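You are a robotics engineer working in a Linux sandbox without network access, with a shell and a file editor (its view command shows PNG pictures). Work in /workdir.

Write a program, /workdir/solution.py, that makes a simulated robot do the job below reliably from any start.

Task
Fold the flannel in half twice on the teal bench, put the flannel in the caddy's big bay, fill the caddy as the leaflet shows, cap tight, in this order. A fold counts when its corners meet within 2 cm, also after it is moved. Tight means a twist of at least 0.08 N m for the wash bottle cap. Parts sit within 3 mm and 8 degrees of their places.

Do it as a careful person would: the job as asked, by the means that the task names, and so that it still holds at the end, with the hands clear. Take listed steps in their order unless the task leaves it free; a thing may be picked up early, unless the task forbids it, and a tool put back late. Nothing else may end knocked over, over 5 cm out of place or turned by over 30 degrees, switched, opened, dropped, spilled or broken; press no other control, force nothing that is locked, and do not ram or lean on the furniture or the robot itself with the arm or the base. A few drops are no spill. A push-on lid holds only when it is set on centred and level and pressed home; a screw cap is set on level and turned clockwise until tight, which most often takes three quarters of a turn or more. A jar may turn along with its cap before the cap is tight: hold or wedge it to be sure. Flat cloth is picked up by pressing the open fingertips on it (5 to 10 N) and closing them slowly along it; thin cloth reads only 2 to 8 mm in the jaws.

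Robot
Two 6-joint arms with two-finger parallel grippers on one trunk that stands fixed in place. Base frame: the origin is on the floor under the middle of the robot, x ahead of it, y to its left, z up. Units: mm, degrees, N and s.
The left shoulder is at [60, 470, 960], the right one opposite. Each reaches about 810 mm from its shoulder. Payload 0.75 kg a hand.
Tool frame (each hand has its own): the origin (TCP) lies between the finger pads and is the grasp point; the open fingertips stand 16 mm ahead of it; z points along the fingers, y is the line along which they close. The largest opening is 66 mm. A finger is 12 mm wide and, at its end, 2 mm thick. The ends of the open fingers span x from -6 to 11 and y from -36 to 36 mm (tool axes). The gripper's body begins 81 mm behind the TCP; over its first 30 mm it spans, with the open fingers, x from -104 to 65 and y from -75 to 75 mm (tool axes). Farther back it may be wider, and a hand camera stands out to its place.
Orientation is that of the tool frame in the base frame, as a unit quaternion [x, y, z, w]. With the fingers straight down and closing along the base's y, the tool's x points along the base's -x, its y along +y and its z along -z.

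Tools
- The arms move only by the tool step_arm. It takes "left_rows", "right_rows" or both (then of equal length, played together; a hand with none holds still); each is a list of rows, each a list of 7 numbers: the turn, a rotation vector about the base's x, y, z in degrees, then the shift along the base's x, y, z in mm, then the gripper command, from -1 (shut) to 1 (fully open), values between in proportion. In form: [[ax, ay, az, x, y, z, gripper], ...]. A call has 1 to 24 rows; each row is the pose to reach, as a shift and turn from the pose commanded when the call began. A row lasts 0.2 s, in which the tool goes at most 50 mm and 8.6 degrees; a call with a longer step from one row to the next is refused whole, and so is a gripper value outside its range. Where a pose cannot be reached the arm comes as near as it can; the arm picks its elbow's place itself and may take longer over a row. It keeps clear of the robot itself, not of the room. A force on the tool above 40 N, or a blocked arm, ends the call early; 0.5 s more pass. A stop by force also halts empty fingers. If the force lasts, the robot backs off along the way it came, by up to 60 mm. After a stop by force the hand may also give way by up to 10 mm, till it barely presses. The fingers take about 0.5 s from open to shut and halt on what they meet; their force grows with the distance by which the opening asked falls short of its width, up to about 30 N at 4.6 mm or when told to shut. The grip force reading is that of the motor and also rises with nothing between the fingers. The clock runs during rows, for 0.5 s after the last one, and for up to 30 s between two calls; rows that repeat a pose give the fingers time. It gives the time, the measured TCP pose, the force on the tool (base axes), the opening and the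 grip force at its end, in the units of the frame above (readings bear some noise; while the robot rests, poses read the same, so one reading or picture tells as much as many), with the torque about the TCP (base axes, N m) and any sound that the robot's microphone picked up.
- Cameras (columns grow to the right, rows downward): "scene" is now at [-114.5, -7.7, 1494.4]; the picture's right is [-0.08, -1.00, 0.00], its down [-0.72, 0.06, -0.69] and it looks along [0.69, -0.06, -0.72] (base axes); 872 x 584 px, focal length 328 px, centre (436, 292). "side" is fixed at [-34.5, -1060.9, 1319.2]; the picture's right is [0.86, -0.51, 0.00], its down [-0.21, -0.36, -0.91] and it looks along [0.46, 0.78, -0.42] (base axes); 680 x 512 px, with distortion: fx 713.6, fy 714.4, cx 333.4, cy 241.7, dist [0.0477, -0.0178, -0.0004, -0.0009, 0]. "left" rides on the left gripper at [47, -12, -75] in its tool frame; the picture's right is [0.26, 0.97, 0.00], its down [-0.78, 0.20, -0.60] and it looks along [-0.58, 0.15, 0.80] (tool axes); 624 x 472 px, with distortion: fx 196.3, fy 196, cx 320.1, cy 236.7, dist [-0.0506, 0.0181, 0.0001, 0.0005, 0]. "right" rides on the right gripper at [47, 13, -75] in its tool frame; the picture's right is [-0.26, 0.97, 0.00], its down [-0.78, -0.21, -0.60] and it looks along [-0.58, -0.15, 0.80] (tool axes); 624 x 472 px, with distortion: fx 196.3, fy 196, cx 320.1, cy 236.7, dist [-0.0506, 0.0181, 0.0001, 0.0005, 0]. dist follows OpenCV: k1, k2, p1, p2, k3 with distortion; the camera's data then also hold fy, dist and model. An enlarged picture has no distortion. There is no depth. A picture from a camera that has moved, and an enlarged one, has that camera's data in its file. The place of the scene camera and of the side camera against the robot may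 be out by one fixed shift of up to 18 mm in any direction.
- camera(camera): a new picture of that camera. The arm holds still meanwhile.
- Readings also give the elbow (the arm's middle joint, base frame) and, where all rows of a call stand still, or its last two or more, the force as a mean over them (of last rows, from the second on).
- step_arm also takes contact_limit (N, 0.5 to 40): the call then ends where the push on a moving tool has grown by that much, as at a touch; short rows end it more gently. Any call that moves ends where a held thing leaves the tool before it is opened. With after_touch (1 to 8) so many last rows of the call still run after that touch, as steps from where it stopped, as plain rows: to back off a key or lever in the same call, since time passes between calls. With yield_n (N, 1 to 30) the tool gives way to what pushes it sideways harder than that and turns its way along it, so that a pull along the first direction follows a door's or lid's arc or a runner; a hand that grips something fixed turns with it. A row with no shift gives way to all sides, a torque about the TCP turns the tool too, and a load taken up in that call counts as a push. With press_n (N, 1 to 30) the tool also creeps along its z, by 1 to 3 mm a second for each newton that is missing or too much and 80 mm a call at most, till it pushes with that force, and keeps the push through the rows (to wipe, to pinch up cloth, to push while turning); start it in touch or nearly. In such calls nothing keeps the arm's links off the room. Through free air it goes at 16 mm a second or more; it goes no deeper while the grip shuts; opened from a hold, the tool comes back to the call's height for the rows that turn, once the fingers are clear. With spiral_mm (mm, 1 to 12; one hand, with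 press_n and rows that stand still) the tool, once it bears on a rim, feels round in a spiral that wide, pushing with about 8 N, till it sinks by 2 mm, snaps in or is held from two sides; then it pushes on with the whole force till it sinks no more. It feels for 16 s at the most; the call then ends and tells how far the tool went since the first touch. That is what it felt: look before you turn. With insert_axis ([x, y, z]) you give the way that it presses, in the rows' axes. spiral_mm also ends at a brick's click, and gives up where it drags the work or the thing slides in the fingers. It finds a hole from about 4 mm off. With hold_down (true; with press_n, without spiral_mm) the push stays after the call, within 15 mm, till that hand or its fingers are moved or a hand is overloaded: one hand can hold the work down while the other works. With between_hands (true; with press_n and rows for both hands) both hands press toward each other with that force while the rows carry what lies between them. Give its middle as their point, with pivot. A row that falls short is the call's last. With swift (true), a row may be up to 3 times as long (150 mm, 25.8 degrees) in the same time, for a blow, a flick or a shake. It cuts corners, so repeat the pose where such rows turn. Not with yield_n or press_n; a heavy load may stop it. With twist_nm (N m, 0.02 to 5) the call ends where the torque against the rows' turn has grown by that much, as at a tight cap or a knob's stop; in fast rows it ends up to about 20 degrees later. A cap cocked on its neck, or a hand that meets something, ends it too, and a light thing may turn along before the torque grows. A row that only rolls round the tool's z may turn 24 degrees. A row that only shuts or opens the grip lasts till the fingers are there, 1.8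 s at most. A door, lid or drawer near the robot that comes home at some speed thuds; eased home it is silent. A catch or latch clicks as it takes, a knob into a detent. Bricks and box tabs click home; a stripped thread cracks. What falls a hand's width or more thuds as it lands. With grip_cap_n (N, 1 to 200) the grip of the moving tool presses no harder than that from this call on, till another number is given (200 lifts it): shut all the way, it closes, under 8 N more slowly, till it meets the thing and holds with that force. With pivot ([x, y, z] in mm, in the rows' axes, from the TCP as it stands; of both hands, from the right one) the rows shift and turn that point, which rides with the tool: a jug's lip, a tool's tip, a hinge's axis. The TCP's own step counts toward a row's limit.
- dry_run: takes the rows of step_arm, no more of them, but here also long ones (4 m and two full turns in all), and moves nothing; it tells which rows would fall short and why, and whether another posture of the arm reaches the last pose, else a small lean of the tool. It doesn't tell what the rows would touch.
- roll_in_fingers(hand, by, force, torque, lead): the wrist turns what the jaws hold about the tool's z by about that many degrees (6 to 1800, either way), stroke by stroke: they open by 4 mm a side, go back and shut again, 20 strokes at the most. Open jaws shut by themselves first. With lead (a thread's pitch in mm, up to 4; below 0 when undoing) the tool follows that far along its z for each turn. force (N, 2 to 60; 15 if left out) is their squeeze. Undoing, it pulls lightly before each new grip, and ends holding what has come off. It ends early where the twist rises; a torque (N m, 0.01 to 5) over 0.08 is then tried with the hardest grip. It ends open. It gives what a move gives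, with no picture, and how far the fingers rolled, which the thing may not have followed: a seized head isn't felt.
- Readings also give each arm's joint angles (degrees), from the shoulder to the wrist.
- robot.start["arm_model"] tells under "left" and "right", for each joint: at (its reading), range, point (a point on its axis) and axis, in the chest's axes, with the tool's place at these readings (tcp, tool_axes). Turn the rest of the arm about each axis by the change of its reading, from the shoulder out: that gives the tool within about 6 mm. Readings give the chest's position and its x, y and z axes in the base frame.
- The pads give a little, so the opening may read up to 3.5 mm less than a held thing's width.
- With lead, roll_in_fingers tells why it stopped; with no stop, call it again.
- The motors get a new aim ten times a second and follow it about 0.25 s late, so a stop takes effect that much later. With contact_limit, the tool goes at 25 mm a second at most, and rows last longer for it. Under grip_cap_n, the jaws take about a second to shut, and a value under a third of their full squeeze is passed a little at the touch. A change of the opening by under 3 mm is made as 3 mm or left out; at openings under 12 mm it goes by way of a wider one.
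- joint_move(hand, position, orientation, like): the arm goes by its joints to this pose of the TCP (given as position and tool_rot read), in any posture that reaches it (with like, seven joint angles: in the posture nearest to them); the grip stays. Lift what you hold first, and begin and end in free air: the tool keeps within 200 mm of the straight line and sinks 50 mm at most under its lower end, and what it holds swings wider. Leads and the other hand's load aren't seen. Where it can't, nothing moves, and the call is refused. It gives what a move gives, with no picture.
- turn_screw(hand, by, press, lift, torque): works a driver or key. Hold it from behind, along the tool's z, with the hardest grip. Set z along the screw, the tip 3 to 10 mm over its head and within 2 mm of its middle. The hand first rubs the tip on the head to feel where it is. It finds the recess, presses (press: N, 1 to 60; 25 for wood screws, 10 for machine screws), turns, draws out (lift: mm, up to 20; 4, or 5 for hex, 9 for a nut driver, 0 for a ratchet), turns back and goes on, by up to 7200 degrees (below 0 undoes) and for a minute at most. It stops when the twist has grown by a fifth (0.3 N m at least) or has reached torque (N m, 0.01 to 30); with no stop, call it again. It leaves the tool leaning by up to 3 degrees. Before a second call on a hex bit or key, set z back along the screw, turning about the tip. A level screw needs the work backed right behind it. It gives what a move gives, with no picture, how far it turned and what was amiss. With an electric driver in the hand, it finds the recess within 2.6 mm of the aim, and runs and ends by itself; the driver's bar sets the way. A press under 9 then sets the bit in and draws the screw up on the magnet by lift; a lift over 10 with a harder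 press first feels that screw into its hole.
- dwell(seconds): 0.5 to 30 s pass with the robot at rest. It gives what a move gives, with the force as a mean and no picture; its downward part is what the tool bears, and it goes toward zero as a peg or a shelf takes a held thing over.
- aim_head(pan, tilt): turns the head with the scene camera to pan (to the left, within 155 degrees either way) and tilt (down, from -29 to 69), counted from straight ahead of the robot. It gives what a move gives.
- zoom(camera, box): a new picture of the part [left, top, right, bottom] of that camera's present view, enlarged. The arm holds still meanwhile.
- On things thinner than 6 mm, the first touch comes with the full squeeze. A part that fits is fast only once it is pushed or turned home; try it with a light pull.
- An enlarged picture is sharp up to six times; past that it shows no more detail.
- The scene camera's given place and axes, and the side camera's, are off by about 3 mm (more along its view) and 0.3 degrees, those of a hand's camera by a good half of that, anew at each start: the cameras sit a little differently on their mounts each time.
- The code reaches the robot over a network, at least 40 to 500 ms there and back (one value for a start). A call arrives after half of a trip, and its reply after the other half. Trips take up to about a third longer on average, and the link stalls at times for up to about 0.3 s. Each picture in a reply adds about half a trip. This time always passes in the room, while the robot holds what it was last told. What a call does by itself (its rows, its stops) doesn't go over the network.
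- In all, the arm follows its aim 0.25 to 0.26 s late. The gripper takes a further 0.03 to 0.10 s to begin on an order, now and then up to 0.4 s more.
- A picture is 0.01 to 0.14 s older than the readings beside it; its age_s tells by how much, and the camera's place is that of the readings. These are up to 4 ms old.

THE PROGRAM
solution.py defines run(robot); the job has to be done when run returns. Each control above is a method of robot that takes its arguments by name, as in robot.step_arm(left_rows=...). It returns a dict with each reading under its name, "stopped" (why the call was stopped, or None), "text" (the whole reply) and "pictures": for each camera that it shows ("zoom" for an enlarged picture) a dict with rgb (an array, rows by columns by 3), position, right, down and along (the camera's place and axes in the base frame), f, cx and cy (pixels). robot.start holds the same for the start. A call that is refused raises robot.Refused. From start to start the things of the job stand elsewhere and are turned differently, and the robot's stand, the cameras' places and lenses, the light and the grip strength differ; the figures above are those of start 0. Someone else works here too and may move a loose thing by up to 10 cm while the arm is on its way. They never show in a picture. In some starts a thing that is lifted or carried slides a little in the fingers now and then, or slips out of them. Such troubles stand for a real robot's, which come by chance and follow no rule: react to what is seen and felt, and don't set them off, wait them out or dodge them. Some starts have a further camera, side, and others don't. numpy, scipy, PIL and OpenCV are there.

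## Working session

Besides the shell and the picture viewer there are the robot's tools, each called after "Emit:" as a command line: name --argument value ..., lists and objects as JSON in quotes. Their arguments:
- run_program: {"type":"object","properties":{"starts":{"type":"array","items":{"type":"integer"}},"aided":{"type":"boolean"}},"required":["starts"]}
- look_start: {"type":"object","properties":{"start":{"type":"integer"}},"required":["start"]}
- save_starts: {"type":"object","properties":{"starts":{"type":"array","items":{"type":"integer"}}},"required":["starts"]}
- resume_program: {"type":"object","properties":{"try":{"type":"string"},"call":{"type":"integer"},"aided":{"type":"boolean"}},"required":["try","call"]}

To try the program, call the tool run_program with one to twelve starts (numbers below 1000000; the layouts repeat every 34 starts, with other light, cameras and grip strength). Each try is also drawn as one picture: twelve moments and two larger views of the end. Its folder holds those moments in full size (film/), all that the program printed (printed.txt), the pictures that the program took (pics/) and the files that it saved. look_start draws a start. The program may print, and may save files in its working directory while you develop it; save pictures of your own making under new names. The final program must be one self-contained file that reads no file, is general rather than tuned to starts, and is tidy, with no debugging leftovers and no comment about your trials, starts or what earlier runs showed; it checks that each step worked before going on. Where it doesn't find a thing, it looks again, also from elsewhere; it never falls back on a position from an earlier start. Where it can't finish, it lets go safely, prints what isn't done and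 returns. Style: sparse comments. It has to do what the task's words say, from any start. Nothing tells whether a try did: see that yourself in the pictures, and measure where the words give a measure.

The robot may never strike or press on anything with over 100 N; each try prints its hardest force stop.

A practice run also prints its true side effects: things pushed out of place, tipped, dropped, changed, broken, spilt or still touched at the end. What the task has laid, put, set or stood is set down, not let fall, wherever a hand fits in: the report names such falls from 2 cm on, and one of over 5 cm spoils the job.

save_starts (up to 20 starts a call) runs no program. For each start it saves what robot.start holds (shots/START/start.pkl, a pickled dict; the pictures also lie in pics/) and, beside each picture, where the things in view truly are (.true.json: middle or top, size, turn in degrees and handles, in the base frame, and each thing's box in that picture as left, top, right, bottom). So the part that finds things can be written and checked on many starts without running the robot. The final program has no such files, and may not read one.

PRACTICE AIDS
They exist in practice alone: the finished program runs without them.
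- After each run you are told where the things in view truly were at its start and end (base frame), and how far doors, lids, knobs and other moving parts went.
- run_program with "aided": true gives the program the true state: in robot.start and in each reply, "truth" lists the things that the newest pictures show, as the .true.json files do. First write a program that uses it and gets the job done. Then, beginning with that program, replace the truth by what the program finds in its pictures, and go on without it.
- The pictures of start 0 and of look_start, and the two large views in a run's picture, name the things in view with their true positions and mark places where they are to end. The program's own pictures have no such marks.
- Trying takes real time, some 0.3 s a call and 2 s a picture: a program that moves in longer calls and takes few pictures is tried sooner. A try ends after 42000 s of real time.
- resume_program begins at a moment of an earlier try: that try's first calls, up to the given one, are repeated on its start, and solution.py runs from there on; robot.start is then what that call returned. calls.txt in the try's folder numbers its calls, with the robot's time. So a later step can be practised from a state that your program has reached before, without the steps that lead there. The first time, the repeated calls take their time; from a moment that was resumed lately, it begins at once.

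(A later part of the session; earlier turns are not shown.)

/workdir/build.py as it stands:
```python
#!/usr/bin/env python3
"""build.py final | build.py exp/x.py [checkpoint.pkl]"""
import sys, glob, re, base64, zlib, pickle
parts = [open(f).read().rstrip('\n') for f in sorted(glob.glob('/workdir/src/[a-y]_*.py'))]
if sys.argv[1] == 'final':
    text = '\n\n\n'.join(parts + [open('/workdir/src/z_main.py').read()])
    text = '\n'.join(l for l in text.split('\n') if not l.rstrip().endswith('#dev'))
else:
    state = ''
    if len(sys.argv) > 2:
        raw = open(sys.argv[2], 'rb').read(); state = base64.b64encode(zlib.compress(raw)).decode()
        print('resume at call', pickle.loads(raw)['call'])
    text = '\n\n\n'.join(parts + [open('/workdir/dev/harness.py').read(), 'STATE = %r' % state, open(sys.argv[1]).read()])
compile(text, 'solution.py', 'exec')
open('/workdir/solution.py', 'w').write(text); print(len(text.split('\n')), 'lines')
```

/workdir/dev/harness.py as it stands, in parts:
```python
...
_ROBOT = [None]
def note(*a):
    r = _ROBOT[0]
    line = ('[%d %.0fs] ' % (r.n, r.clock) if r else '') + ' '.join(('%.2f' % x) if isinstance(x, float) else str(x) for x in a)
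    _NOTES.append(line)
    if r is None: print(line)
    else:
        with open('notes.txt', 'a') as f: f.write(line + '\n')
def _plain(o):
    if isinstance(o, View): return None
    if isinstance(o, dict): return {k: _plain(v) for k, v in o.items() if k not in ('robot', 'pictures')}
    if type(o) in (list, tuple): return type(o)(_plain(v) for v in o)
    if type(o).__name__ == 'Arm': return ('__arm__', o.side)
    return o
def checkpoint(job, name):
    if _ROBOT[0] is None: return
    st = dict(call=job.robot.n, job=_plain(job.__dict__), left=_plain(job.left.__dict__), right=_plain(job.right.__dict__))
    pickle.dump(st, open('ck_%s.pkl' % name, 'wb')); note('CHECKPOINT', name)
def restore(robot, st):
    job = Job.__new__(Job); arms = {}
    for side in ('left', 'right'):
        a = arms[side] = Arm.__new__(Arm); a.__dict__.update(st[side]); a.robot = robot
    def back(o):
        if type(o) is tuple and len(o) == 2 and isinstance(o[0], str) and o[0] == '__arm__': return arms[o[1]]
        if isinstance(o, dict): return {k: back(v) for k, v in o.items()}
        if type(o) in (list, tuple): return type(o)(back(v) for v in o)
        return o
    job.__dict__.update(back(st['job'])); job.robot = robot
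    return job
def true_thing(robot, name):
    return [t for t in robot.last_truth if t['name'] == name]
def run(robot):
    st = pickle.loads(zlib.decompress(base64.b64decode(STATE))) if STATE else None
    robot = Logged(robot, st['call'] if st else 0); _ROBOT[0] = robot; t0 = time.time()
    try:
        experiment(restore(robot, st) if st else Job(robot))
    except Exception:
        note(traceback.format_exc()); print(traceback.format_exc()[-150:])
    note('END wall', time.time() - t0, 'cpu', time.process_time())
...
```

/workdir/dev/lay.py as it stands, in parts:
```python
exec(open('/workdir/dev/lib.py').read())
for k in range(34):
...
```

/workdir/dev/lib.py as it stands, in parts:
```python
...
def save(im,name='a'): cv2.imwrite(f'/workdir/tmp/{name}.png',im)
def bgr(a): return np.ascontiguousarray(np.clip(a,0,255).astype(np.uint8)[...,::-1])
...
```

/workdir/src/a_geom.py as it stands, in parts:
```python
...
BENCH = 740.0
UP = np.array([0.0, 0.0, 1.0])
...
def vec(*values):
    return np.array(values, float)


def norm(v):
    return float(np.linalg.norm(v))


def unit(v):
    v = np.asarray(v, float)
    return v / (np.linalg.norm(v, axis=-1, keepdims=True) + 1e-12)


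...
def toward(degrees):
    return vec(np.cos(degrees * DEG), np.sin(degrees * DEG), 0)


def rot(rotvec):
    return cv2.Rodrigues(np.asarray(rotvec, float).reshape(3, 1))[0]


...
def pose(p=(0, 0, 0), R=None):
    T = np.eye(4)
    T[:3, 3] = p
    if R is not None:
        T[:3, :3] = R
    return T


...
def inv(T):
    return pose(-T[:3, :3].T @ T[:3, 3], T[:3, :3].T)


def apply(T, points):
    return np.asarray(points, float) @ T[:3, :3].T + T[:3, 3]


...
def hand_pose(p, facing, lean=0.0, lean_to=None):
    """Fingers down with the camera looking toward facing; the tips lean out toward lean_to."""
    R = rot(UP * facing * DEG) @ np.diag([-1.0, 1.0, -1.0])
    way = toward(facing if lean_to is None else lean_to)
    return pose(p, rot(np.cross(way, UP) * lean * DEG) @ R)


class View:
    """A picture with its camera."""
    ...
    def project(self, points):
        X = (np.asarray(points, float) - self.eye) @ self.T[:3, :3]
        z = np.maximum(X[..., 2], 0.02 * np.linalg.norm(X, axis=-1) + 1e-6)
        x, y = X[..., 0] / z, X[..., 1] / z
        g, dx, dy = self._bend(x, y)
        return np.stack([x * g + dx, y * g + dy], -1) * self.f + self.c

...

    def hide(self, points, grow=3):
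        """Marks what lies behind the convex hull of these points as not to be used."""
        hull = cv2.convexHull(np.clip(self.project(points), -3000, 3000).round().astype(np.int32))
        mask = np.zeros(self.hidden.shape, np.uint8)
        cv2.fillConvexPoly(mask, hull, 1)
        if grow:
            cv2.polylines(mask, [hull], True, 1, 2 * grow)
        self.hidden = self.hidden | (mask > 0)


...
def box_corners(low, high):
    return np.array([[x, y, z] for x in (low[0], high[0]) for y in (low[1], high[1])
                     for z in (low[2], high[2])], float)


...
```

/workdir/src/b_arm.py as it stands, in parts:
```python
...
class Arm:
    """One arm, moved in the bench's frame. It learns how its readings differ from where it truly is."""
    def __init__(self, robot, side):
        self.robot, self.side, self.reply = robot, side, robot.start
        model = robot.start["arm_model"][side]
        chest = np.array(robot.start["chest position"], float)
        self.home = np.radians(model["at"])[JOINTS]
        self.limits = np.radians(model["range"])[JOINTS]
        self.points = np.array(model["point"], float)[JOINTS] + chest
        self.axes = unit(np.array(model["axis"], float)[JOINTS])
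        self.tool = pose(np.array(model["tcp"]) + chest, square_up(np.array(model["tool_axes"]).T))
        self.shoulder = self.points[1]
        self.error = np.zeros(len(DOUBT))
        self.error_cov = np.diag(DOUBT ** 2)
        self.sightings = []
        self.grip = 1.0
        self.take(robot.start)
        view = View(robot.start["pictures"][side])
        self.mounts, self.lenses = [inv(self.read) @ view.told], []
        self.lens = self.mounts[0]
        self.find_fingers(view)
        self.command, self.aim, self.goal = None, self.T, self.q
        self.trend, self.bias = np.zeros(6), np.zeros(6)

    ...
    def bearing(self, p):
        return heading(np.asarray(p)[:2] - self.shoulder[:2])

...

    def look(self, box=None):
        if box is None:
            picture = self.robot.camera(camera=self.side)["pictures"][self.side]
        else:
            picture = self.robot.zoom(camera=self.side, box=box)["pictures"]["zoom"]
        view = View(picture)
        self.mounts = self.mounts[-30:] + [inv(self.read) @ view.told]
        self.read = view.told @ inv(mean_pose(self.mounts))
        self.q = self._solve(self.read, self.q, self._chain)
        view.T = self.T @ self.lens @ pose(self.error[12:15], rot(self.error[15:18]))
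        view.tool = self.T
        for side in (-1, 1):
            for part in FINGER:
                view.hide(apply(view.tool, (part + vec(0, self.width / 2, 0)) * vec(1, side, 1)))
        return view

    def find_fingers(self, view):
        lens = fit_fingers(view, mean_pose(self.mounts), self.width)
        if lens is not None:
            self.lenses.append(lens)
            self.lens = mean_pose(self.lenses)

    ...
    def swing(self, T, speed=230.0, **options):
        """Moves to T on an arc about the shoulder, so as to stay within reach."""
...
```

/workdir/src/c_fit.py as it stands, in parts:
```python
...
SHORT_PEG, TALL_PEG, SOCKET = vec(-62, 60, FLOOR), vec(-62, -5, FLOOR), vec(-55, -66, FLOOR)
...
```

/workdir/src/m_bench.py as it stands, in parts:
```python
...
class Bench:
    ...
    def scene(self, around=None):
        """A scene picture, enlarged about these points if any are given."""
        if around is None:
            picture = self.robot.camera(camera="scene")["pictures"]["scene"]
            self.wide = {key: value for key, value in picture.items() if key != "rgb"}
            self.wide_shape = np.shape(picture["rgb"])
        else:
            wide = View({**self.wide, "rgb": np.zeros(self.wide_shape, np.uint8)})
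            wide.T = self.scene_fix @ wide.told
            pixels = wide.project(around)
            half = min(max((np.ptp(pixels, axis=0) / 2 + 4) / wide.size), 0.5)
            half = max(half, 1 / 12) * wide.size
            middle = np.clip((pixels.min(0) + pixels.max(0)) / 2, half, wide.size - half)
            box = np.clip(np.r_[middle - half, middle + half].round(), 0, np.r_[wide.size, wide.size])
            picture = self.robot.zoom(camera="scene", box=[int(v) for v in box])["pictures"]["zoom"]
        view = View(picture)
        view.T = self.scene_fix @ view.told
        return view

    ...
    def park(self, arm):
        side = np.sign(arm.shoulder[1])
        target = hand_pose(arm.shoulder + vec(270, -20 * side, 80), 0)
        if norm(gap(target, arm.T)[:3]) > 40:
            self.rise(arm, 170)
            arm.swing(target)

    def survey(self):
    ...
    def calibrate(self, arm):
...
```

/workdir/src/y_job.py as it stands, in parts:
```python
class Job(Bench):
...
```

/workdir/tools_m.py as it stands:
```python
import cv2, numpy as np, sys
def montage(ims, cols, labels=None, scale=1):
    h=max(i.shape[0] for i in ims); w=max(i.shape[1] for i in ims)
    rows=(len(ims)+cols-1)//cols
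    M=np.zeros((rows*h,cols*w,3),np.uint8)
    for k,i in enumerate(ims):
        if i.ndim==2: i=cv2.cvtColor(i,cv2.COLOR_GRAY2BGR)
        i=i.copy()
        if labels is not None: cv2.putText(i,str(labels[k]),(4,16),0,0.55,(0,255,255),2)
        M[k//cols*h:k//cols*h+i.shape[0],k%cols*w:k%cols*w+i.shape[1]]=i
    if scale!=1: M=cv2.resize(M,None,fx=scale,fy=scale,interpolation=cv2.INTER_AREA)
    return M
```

View /workdir/tmp/a.png

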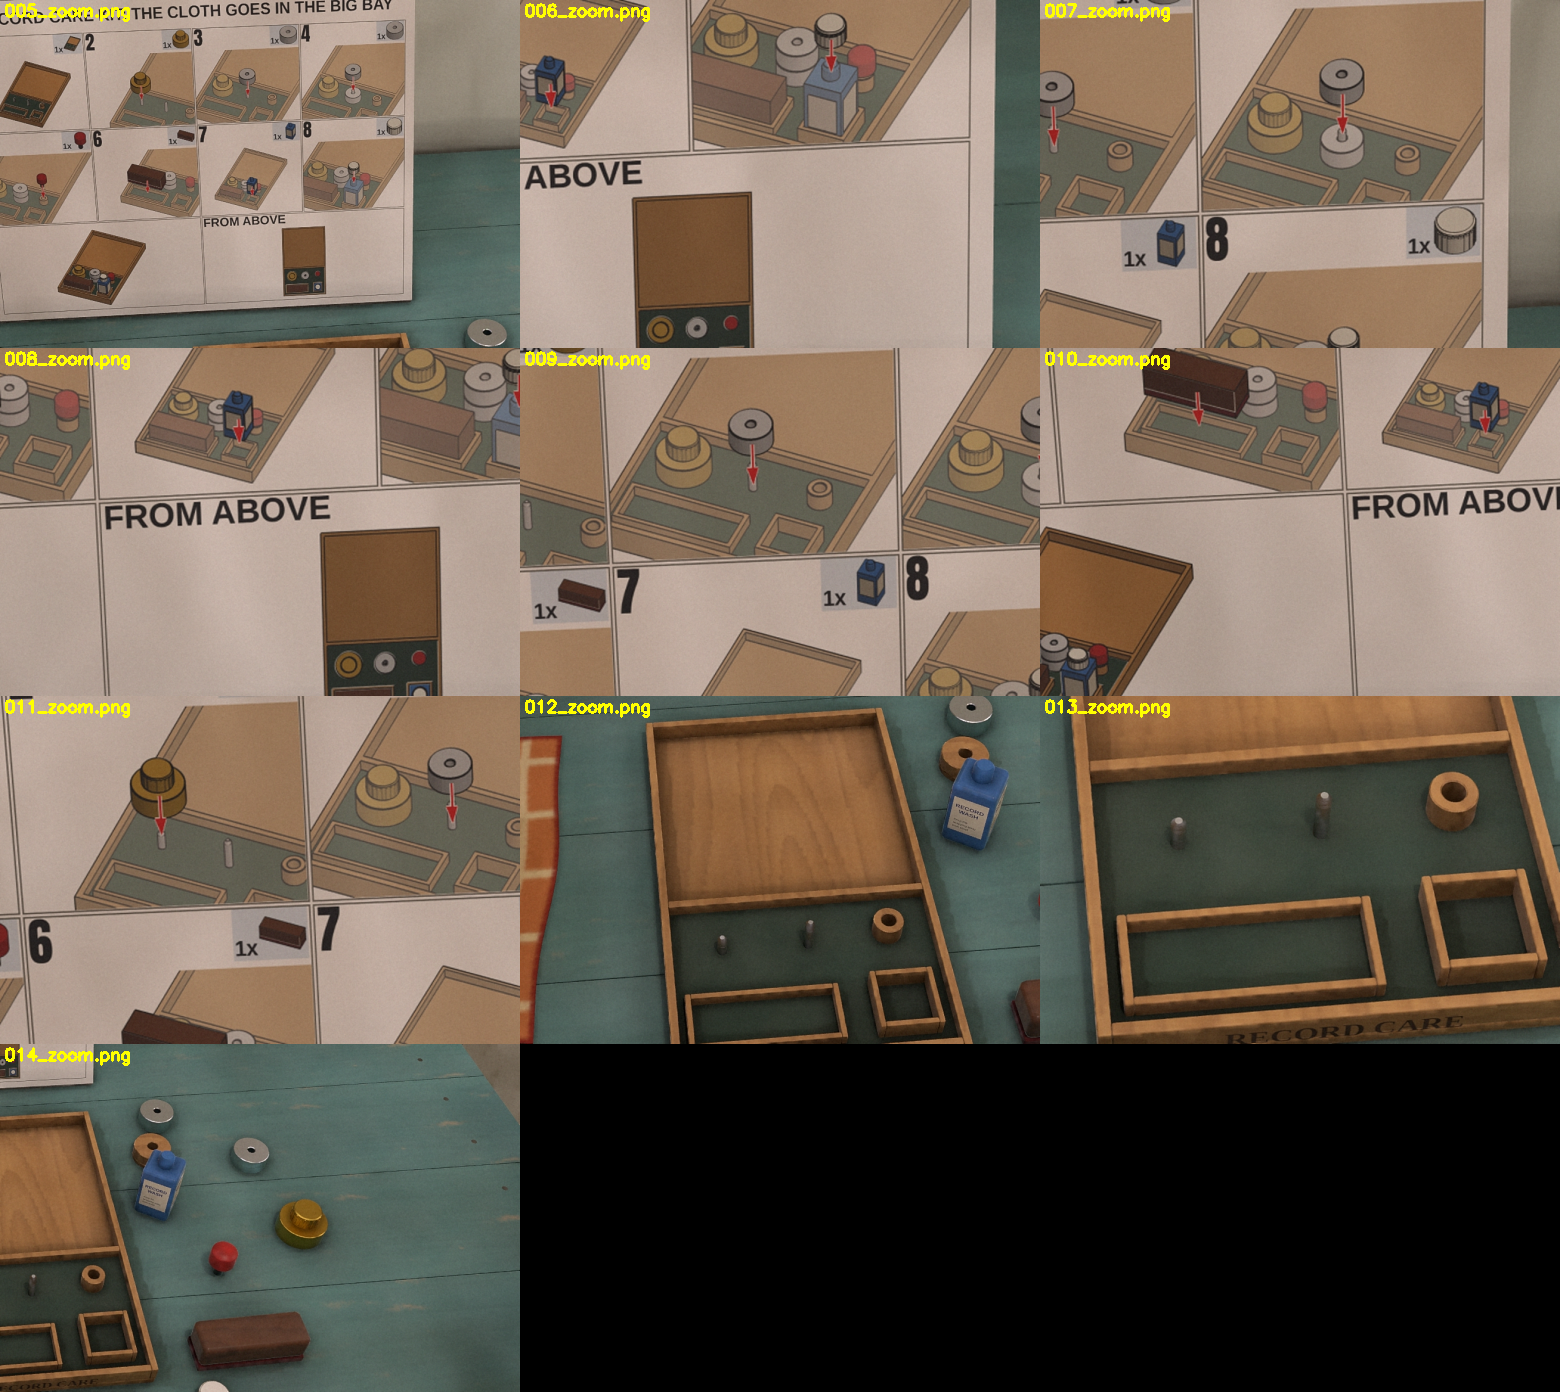

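```bash
cd /workdir && python3 - <<'E'
import re
s=open('src/a_geom.py').read()
s=s.replace('''    def hide(self, points, grow=3):''','''    def box_about(self, points, margin=3):
        """The part of the picture to enlarge so that it shows these points."""
        pixels = self.project(points)
        half = np.clip(max((np.ptp(pixels, axis=0) / 2 + margin) / self.size), 1 / 12, 0.5) * self.size
        middle = np.clip((pixels.min(0) + pixels.max(0)) / 2, half, self.size - half)
        return [int(v) for v in np.clip(np.r_[middle - half, middle + half].round(), 0, np.r_[self.size, self.size])]

    def hide(self, points, grow=3):''')
open('src/a_geom.py','w').write(s)
s=open('src/b_arm.py').read()
s=s.replace('''    def look(self, box=None):
        if box is None:
            picture = self.robot.camera(camera=self.side)["pictures"][self.side]
        else:
            picture = self.robot.zoom(camera=self.side, box=box)["pictures"]["zoom"]
''','''    def placed(self, view):
        view.tool = self.T
        view.T = view.tool @ self.lens @ pose(self.error[12:15], rot(self.error[15:18]))
        return view

    def look(self, around=None):
        """A picture from the hand, enlarged about these points if any are given."""
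        if around is None:
            picture = self.robot.camera(camera=self.side)["pictures"][self.side]
        else:
            box = self.placed(copy.copy(self.wide)).box_about(around)
            picture = self.robot.zoom(camera=self.side, box=box)["pictures"]["zoom"]
''')
s=s.replace('''        view.T = self.T @ self.lens @ pose(self.error[12:15], rot(self.error[15:18]))
        view.tool = self.T
        for side''','''        self.placed(view)
        for side''')
s=s.replace('''        view = View(robot.start["pictures"][side])
        self.mounts, self.lenses = [inv(self.read) @ view.told], []
        self.lens = self.mounts[0]
        self.find_fingers(view)''','''        self.wide = View(robot.start["pictures"][side])
        self.mounts, self.lenses = [inv(self.read) @ self.wide.told], []
        self.lens = self.mounts[0]
        self.find_fingers(self.wide)''')
open('src/b_arm.py','w').write(s)
s=open('src/m_bench.py').read()
a=s.index('        if around is None:'); b=s.index('        view = View(picture)')
s=s[:a]+'''        if around is None:
            view = self.wide = View(self.robot.camera(camera="scene")["pictures"]["scene"])
        else:
            self.wide.T = self.scene_fix @ self.wide.told
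            view = View(self.robot.zoom(camera="scene", box=self.wide.box_about(around))["pictures"]["zoom"])
'''+s[b+len('        view = View(picture)\n'):]
open('src/m_bench.py','w').write(s)
s=open('dev/harness.py').read()
s=s.replace("    if isinstance(o, View): return None\n","    if isinstance(o, View): return ('__view__', {k: v for k, v in o.__dict__.items() if k not in ('rgb', 'hidden')})\n    if type(o).__name__ in KEPT: return ('__obj__', type(o).__name__, _plain(o.__dict__))\n")
s=s.replace("def _plain(o):","KEPT = ('Part',)\ndef _plain(o):")
a=s.index('def restore'); b=s.index('def true_thing')
s=s[:a]+'''def restore(robot, st):
    job = Job.__new__(Job); arms = {side: Arm.__new__(Arm) for side in ('left', 'right')}
    def back(o):
        if type(o) is tuple and len(o) > 1 and isinstance(o[0], str):
            if o[0] == '__arm__': return arms[o[1]]
            if o[0] == '__view__':
                v = View.__new__(View); v.__dict__.update(o[1]); v.hidden = np.zeros(v.size[::-1].astype(int), bool); return v
            if o[0] == '__obj__':
                c = globals()[o[1]]; v = c.__new__(c); v.__dict__.update(back(o[2])); return v
        if isinstance(o, dict): return {k: back(v) for k, v in o.items()}
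        if type(o) in (list, tuple): return type(o)(back(v) for v in o)
        return o
    for side, a in arms.items(): a.__dict__.update(back(st[side])); a.robot = robot
    job.__dict__.update(back(st['job'])); job.robot = robot
    return job
def keep(name, **things):
    pickle.dump(_plain(things), open('%s.pkl' % name, 'wb'))
def keep_view(view, **more):
    keep('view_%03d' % _ROBOT[0].n, view=view, truth=getattr(_ROBOT[0], 'last_truth', None), **more)
'''+s[b:]
open('dev/harness.py','w').write(s)
E
cat > exp/p1.py <<'E'
def experiment(job):
    truth = list(job.robot.last_truth)
    job.survey()
    for arm in (job.right, job.left):
        job.calibrate(arm); job.park(arm)
    checkpoint(job, 'cal')
    R = job.right
    job.scene(); T = job.robot.last_truth
    c = true_thing(job.robot, 'record care caddy')[0]; off = np.r_[job.caddy[:2, 3] - c['centre'][:2], 0]; note('off', off)
    spots = [(t['name'], np.array(t['centre']) + off, np.array(t['size'])) for t in T if 'foot_top_z' in t and 'caddy' not in t['name']]
    spots += [('short', apply(job.caddy, SHORT_PEG + UP * 10), vec(20, 20, 24)), ('tall', apply(job.caddy, TALL_PEG + UP * 18), vec(20, 20, 40)), ('socket', apply(job.caddy, SOCKET + UP * 8), vec(26, 26, 20))]
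    for name, p, size in spots:
        b = R.bearing(p); pts = p + box_corners(-size / 2, size / 2) * (1 if size[0] < 60 else vec(.5, 3, 1))
        for turn, back, h, lean in ((0, 0, 100, 0), (50, 40, 100, 0), (-35, 130, 110, 35)):
            q = p - toward(b + turn) * back; q[2] = BENCH + h
            if norm((q - R.shoulder)[:2]) < 240: q = p - toward(b + 100) * back; q[2] = BENCH + h; turn = 100
            R.swing(hand_pose(q, b + turn, lean)); v = R.look(pts); keep_view(v, name_=name, p=p, caddy=job.caddy)
    job.park(R)
E
./build.py exp/p1.py
```

```text
921 lines
```

Emit:
run_program --starts '[9]' --aided true

```text
start 9: the program ran to its end; ended at 184 s after 100 calls; force stops 0; side effects: none; picture: runs/026_start9/film.png
truly, at the start (base frame, mm): flannel middle [475.0, 216.0, 741.0], its own corners [[327.0, 381.0, 741.0], [310.0, 80.0, 741.0], [613.0, 57.0, 741.0], [630.0, 358.0, 743.0]], 100% lying open; teal bench top [570.0, 30.0, 740.0], turned -90.0 degrees; caddy's big bay top [501.0, -120.0, 748.0], turned -90.0 degrees; velvet record brush middle [295.0, -314.0, 758.0], turned -89.0 degrees; record wash bottle middle [475.0, -273.0, 780.0], turned -32.0 degrees; record weight middle [428.0, -413.0, 758.0], turned -83.0 degrees; spindle adapter middle [529.0, -392.0, 749.0], turned 111.0 degrees; spindle adapter middle [599.0, -304.0, 749.0], turned 91.0 degrees; stylus brush middle [384.0, -315.0, 760.0], turned -133.0 degrees; wash bottle cap middle [245.0, -268.0, 749.0], turned -85.0 degrees; brush stand middle [545.0, -285.0, 749.0], turned 180.0 degrees; record care caddy middle [435.0, -120.0, 761.0], turned -90.0 degrees
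truly, at the end (base frame, mm): flannel middle [475.0, 216.0, 741.0], its own corners [[327.0, 381.0, 741.0], [310.0, 80.0, 741.0], [613.0, 57.0, 741.0], [630.0, 358.0, 743.0]], 100% lying open; teal bench top [570.0, 30.0, 740.0], turned -90.0 degrees; caddy's big bay top [501.0, -120.0, 748.0], turned -90.0 degrees; velvet record brush middle [295.0, -314.0, 758.0], turned -89.0 degrees; record wash bottle middle [475.0, -273.0, 780.0], turned -32.0 degrees; record weight middle [428.0, -413.0, 758.0], turned -83.0 degrees; spindle adapter middle [529.0, -392.0, 749.0], turned 111.0 degrees; spindle adapter middle [599.0, -304.0, 749.0], turned 91.0 degrees; stylus brush middle [384.0, -315.0, 760.0], turned -133.0 degrees; wash bottle cap middle [245.0, -268.0, 749.0], turned -85.0 degrees; brush stand middle [545.0, -285.0, 749.0], turned 180.0 degrees; record care caddy middle [435.0, -120.0, 761.0], turned -90.0 degrees
```

```bash
cd /workdir && cat runs/026_start9/notes.txt | tail -8; ls runs/026_start9; python3 - <<'E'
import cv2,glob
from tools_m import montage
fs=sorted(glob.glob('runs/026_start9/pics/*zoom.png'))[1:]
print(len(fs))
ims=[cv2.resize(cv2.imread(f),(312,236),interpolation=cv2.INTER_AREA) for f in fs]
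cv2.imwrite('tmp/a.png',montage(ims,6,[f[-12:-9] for f in fs],1.0))
E
```

```text
[21 36s] sight left 0.78 394 [-5.23 -8.34 -2.89 -2.93  0.56 -1.5 ]
[23 39s] sight left 0.70 162 [-1.72  3.36 -0.87 -0.2   0.25  0.06]
[25 43s] sight left 0.80 448 [ 1.43  0.18 -1.06 -0.02  0.13  0.15]
[27 46s] sight left 0.64 247 [-0.6   0.95 -0.56 -0.02 -0.12  0.11]
[29 49s] sight left 0.80 495 [ 0.21  0.32 -0.15 -0.04  0.13 -0.04]
[31 55s] CHECKPOINT cal
[32 55s] off [-1.56 -7.04  0.  ]
[100 184s] END wall 143.06 cpu 6.77
calls.txt
ck_cal.pkl
film
film.png
log.pkl
notes.txt
pics
printed.txt
solution.py
view_034.pkl
view_036.pkl
view_038.pkl
view_040.pkl
view_042.pkl
view_044.pkl
view_046.pkl
view_048.pkl
view_050.pkl
view_052.pkl
view_054.pkl
view_056.pkl
view_058.pkl
view_060.pkl
view_062.pkl
view_064.pkl
view_066.pkl
view_068.pkl
view_070.pkl
view_072.pkl
view_074.pkl
view_076.pkl
view_078.pkl
view_080.pkl
view_082.pkl
view_084.pkl
view_086.pkl
view_088.pkl
view_090.pkl
view_092.pkl
view_094.pkl
view_096.pkl
view_098.pkl
33
```

View /workdir/tmp/a.png

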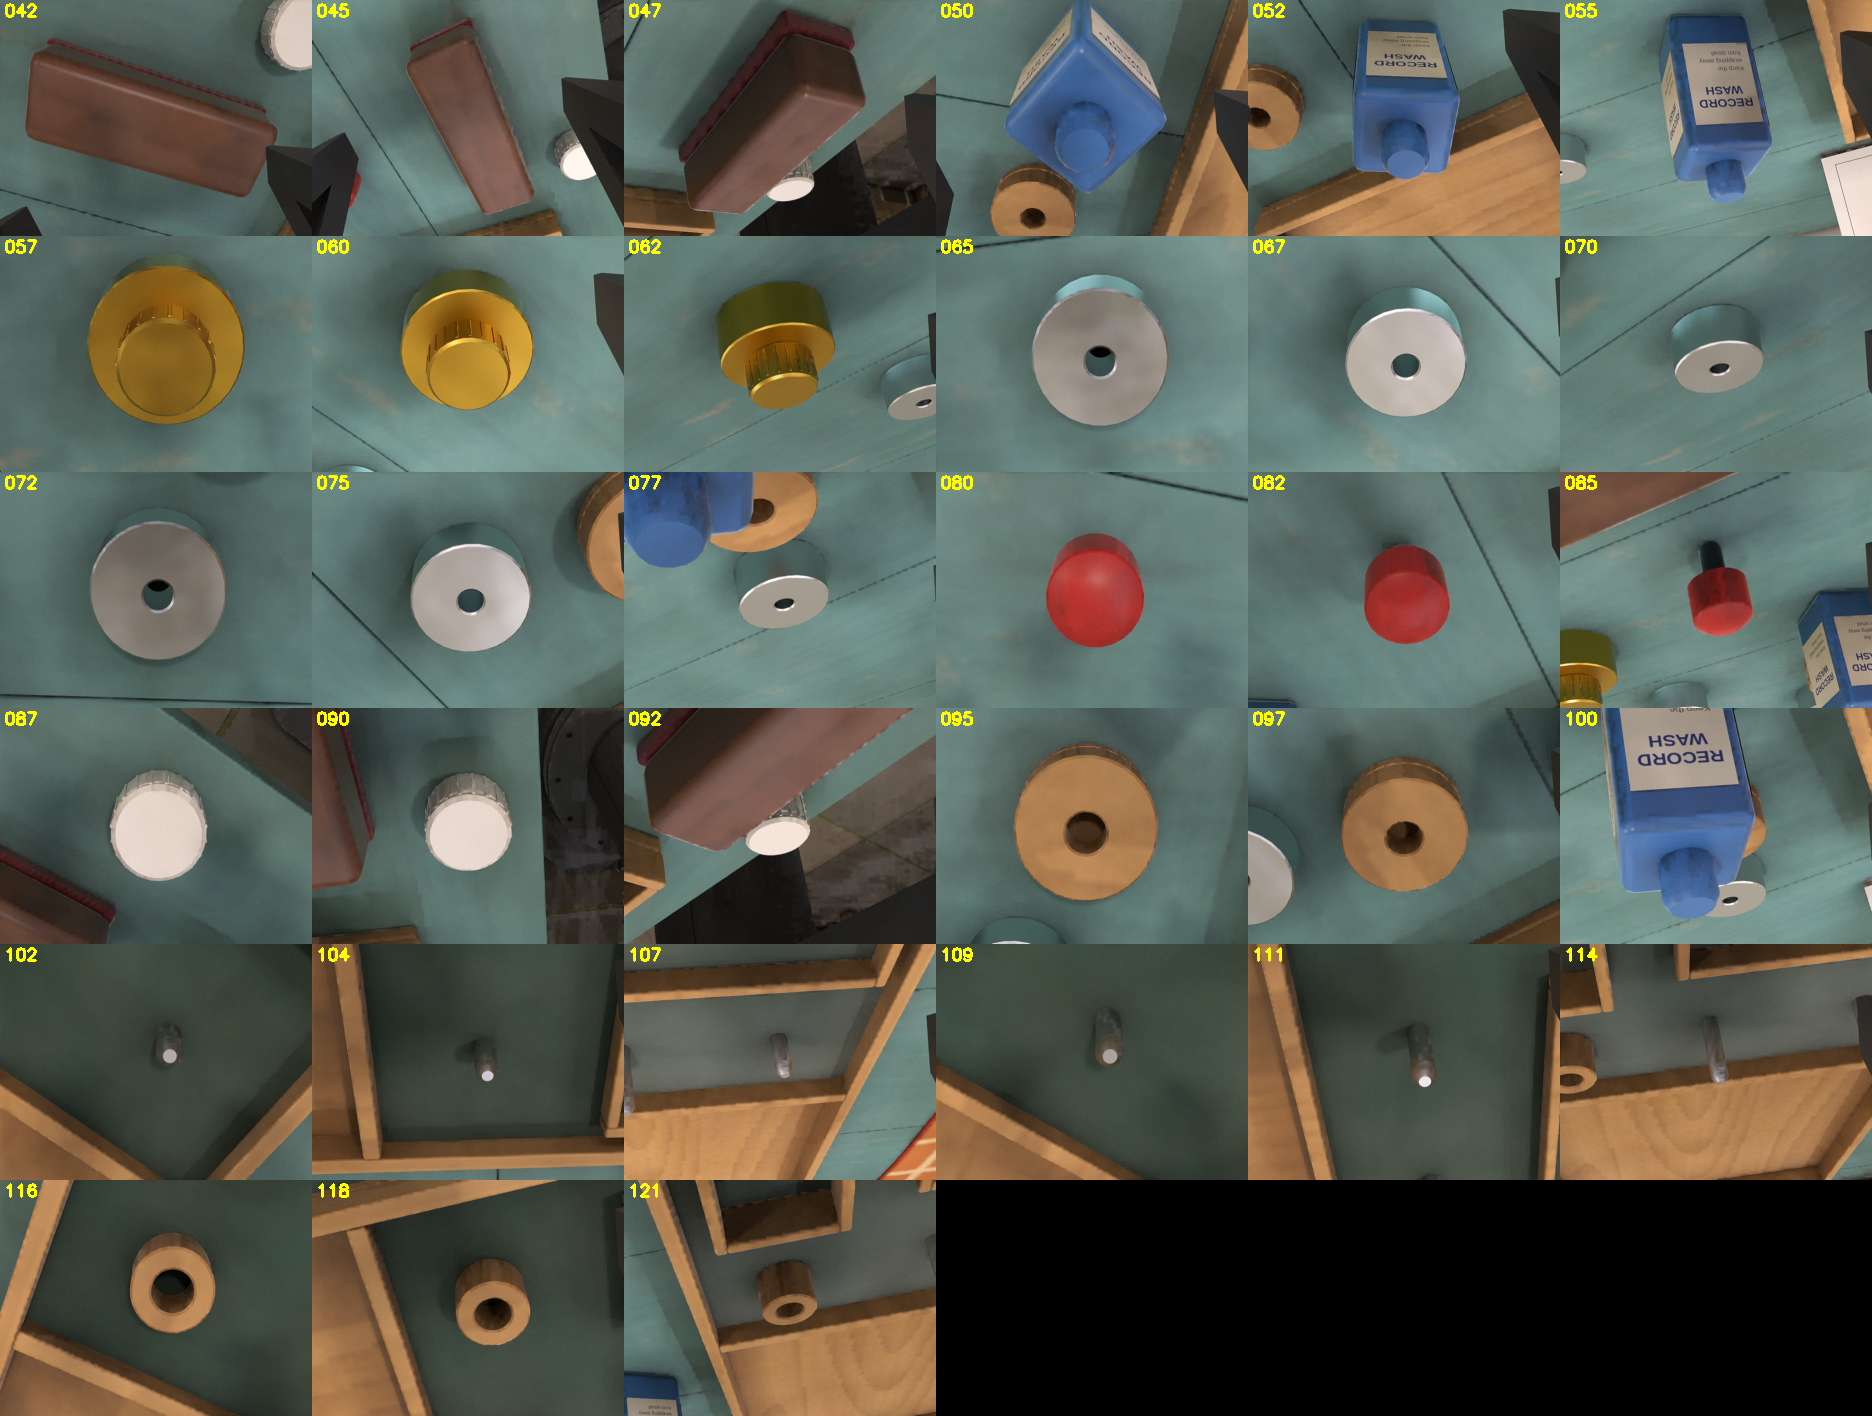

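```bash
cd /workdir && cat >> dev/lib.py <<'E'
def run_dir(run,start=None): return sorted(glob.glob(f'/workdir/runs/{run:03d}_*'+('start%d'%start if start is not None else '')))[0]
def kept_views(run,start=None):
    """[(view, extras)] for keep_view() calls of a run"""
    d=run_dir(run,start); pics={}
    for f in glob.glob(d+'/pics/*.png'):
        j=json.load(open(f[:-4]+'.json')); pics[f]=j
    out=[]
    for f in sorted(glob.glob(d+'/view_*.pkl')):
        k=pickle.load(open(f,'rb')); v=View.__new__(View); v.__dict__.update(k.pop('view')[1])
        if 'rgb' not in v.__dict__:
            g=min(pics,key=lambda g:norm(np.array(pics[g]['position'])-v.told[:3,3])+abs(pics[g]['f']-v.f[0])+abs(pics[g]['cx']-.5-v.c[0]))
            v.rgb=np.ascontiguousarray(cv2.imread(g)[...,::-1])
        if 'hidden' not in v.__dict__: v.hidden=np.zeros(v.rgb.shape[:2],bool)
        k['file']=f; out.append((v,k))
    return out
E
python3 - <<'E'
s=open('/workdir/dev/harness.py').read()
s=s.replace("""    keep('view_%03d' % _ROBOT[0].n, view=view, truth=getattr(_ROBOT[0], 'last_truth', None), **more)""",
"""    if _ROBOT[0] is None: return
    d = dict(view.__dict__); d['hidden'] = zlib.compress(np.packbits(d['hidden']).tobytes()); d['jpg'] = cv2.imencode('.png', d.pop('rgb'))[1]
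    pickle.dump(dict(view=('__view__', d), truth=getattr(_ROBOT[0], 'last_truth', None), **_plain(more)), open('view_%03d.pkl' % _ROBOT[0].n, 'wb'))""")
open('/workdir/dev/harness.py','w').write(s)
s=open('/workdir/dev/lib.py').read()
s=s.replace("        if 'rgb' not in v.__dict__:","""        if 'jpg' in v.__dict__:
            import zlib
            v.rgb=cv2.imdecode(v.__dict__.pop('jpg'),1); v.hidden=np.unpackbits(np.frombuffer(zlib.decompress(v.hidden),np.uint8))[:v.rgb[...,0].size].reshape(v.rgb.shape[:2])>0
        if 'rgb' not in v.__dict__:""")
open('/workdir/dev/lib.py','w').write(s)
E
cat > dev/p0.py <<'E'
exec(open('/workdir/dev/lib.py').read())
V=kept_views(26)
# side elevations: warp each low view onto a vertical plane through the part's axis with a mm grid
ims=[]
for v,k in V[2::3]:
    if k['name_'] in('brush stand',): continue
    p=k['p']; d=unit((p-v.eye)*vec(1,1,0)); s=np.cross(d,UP)
    im=cv2.rotate(bgr(v.rgb),cv2.ROTATE_180); ims.append(im)
save(montage(ims[:9],3,[str(i) for i in range(9)],1.0))
E
python3 dev/p0.py
```

```text
(no output)
```

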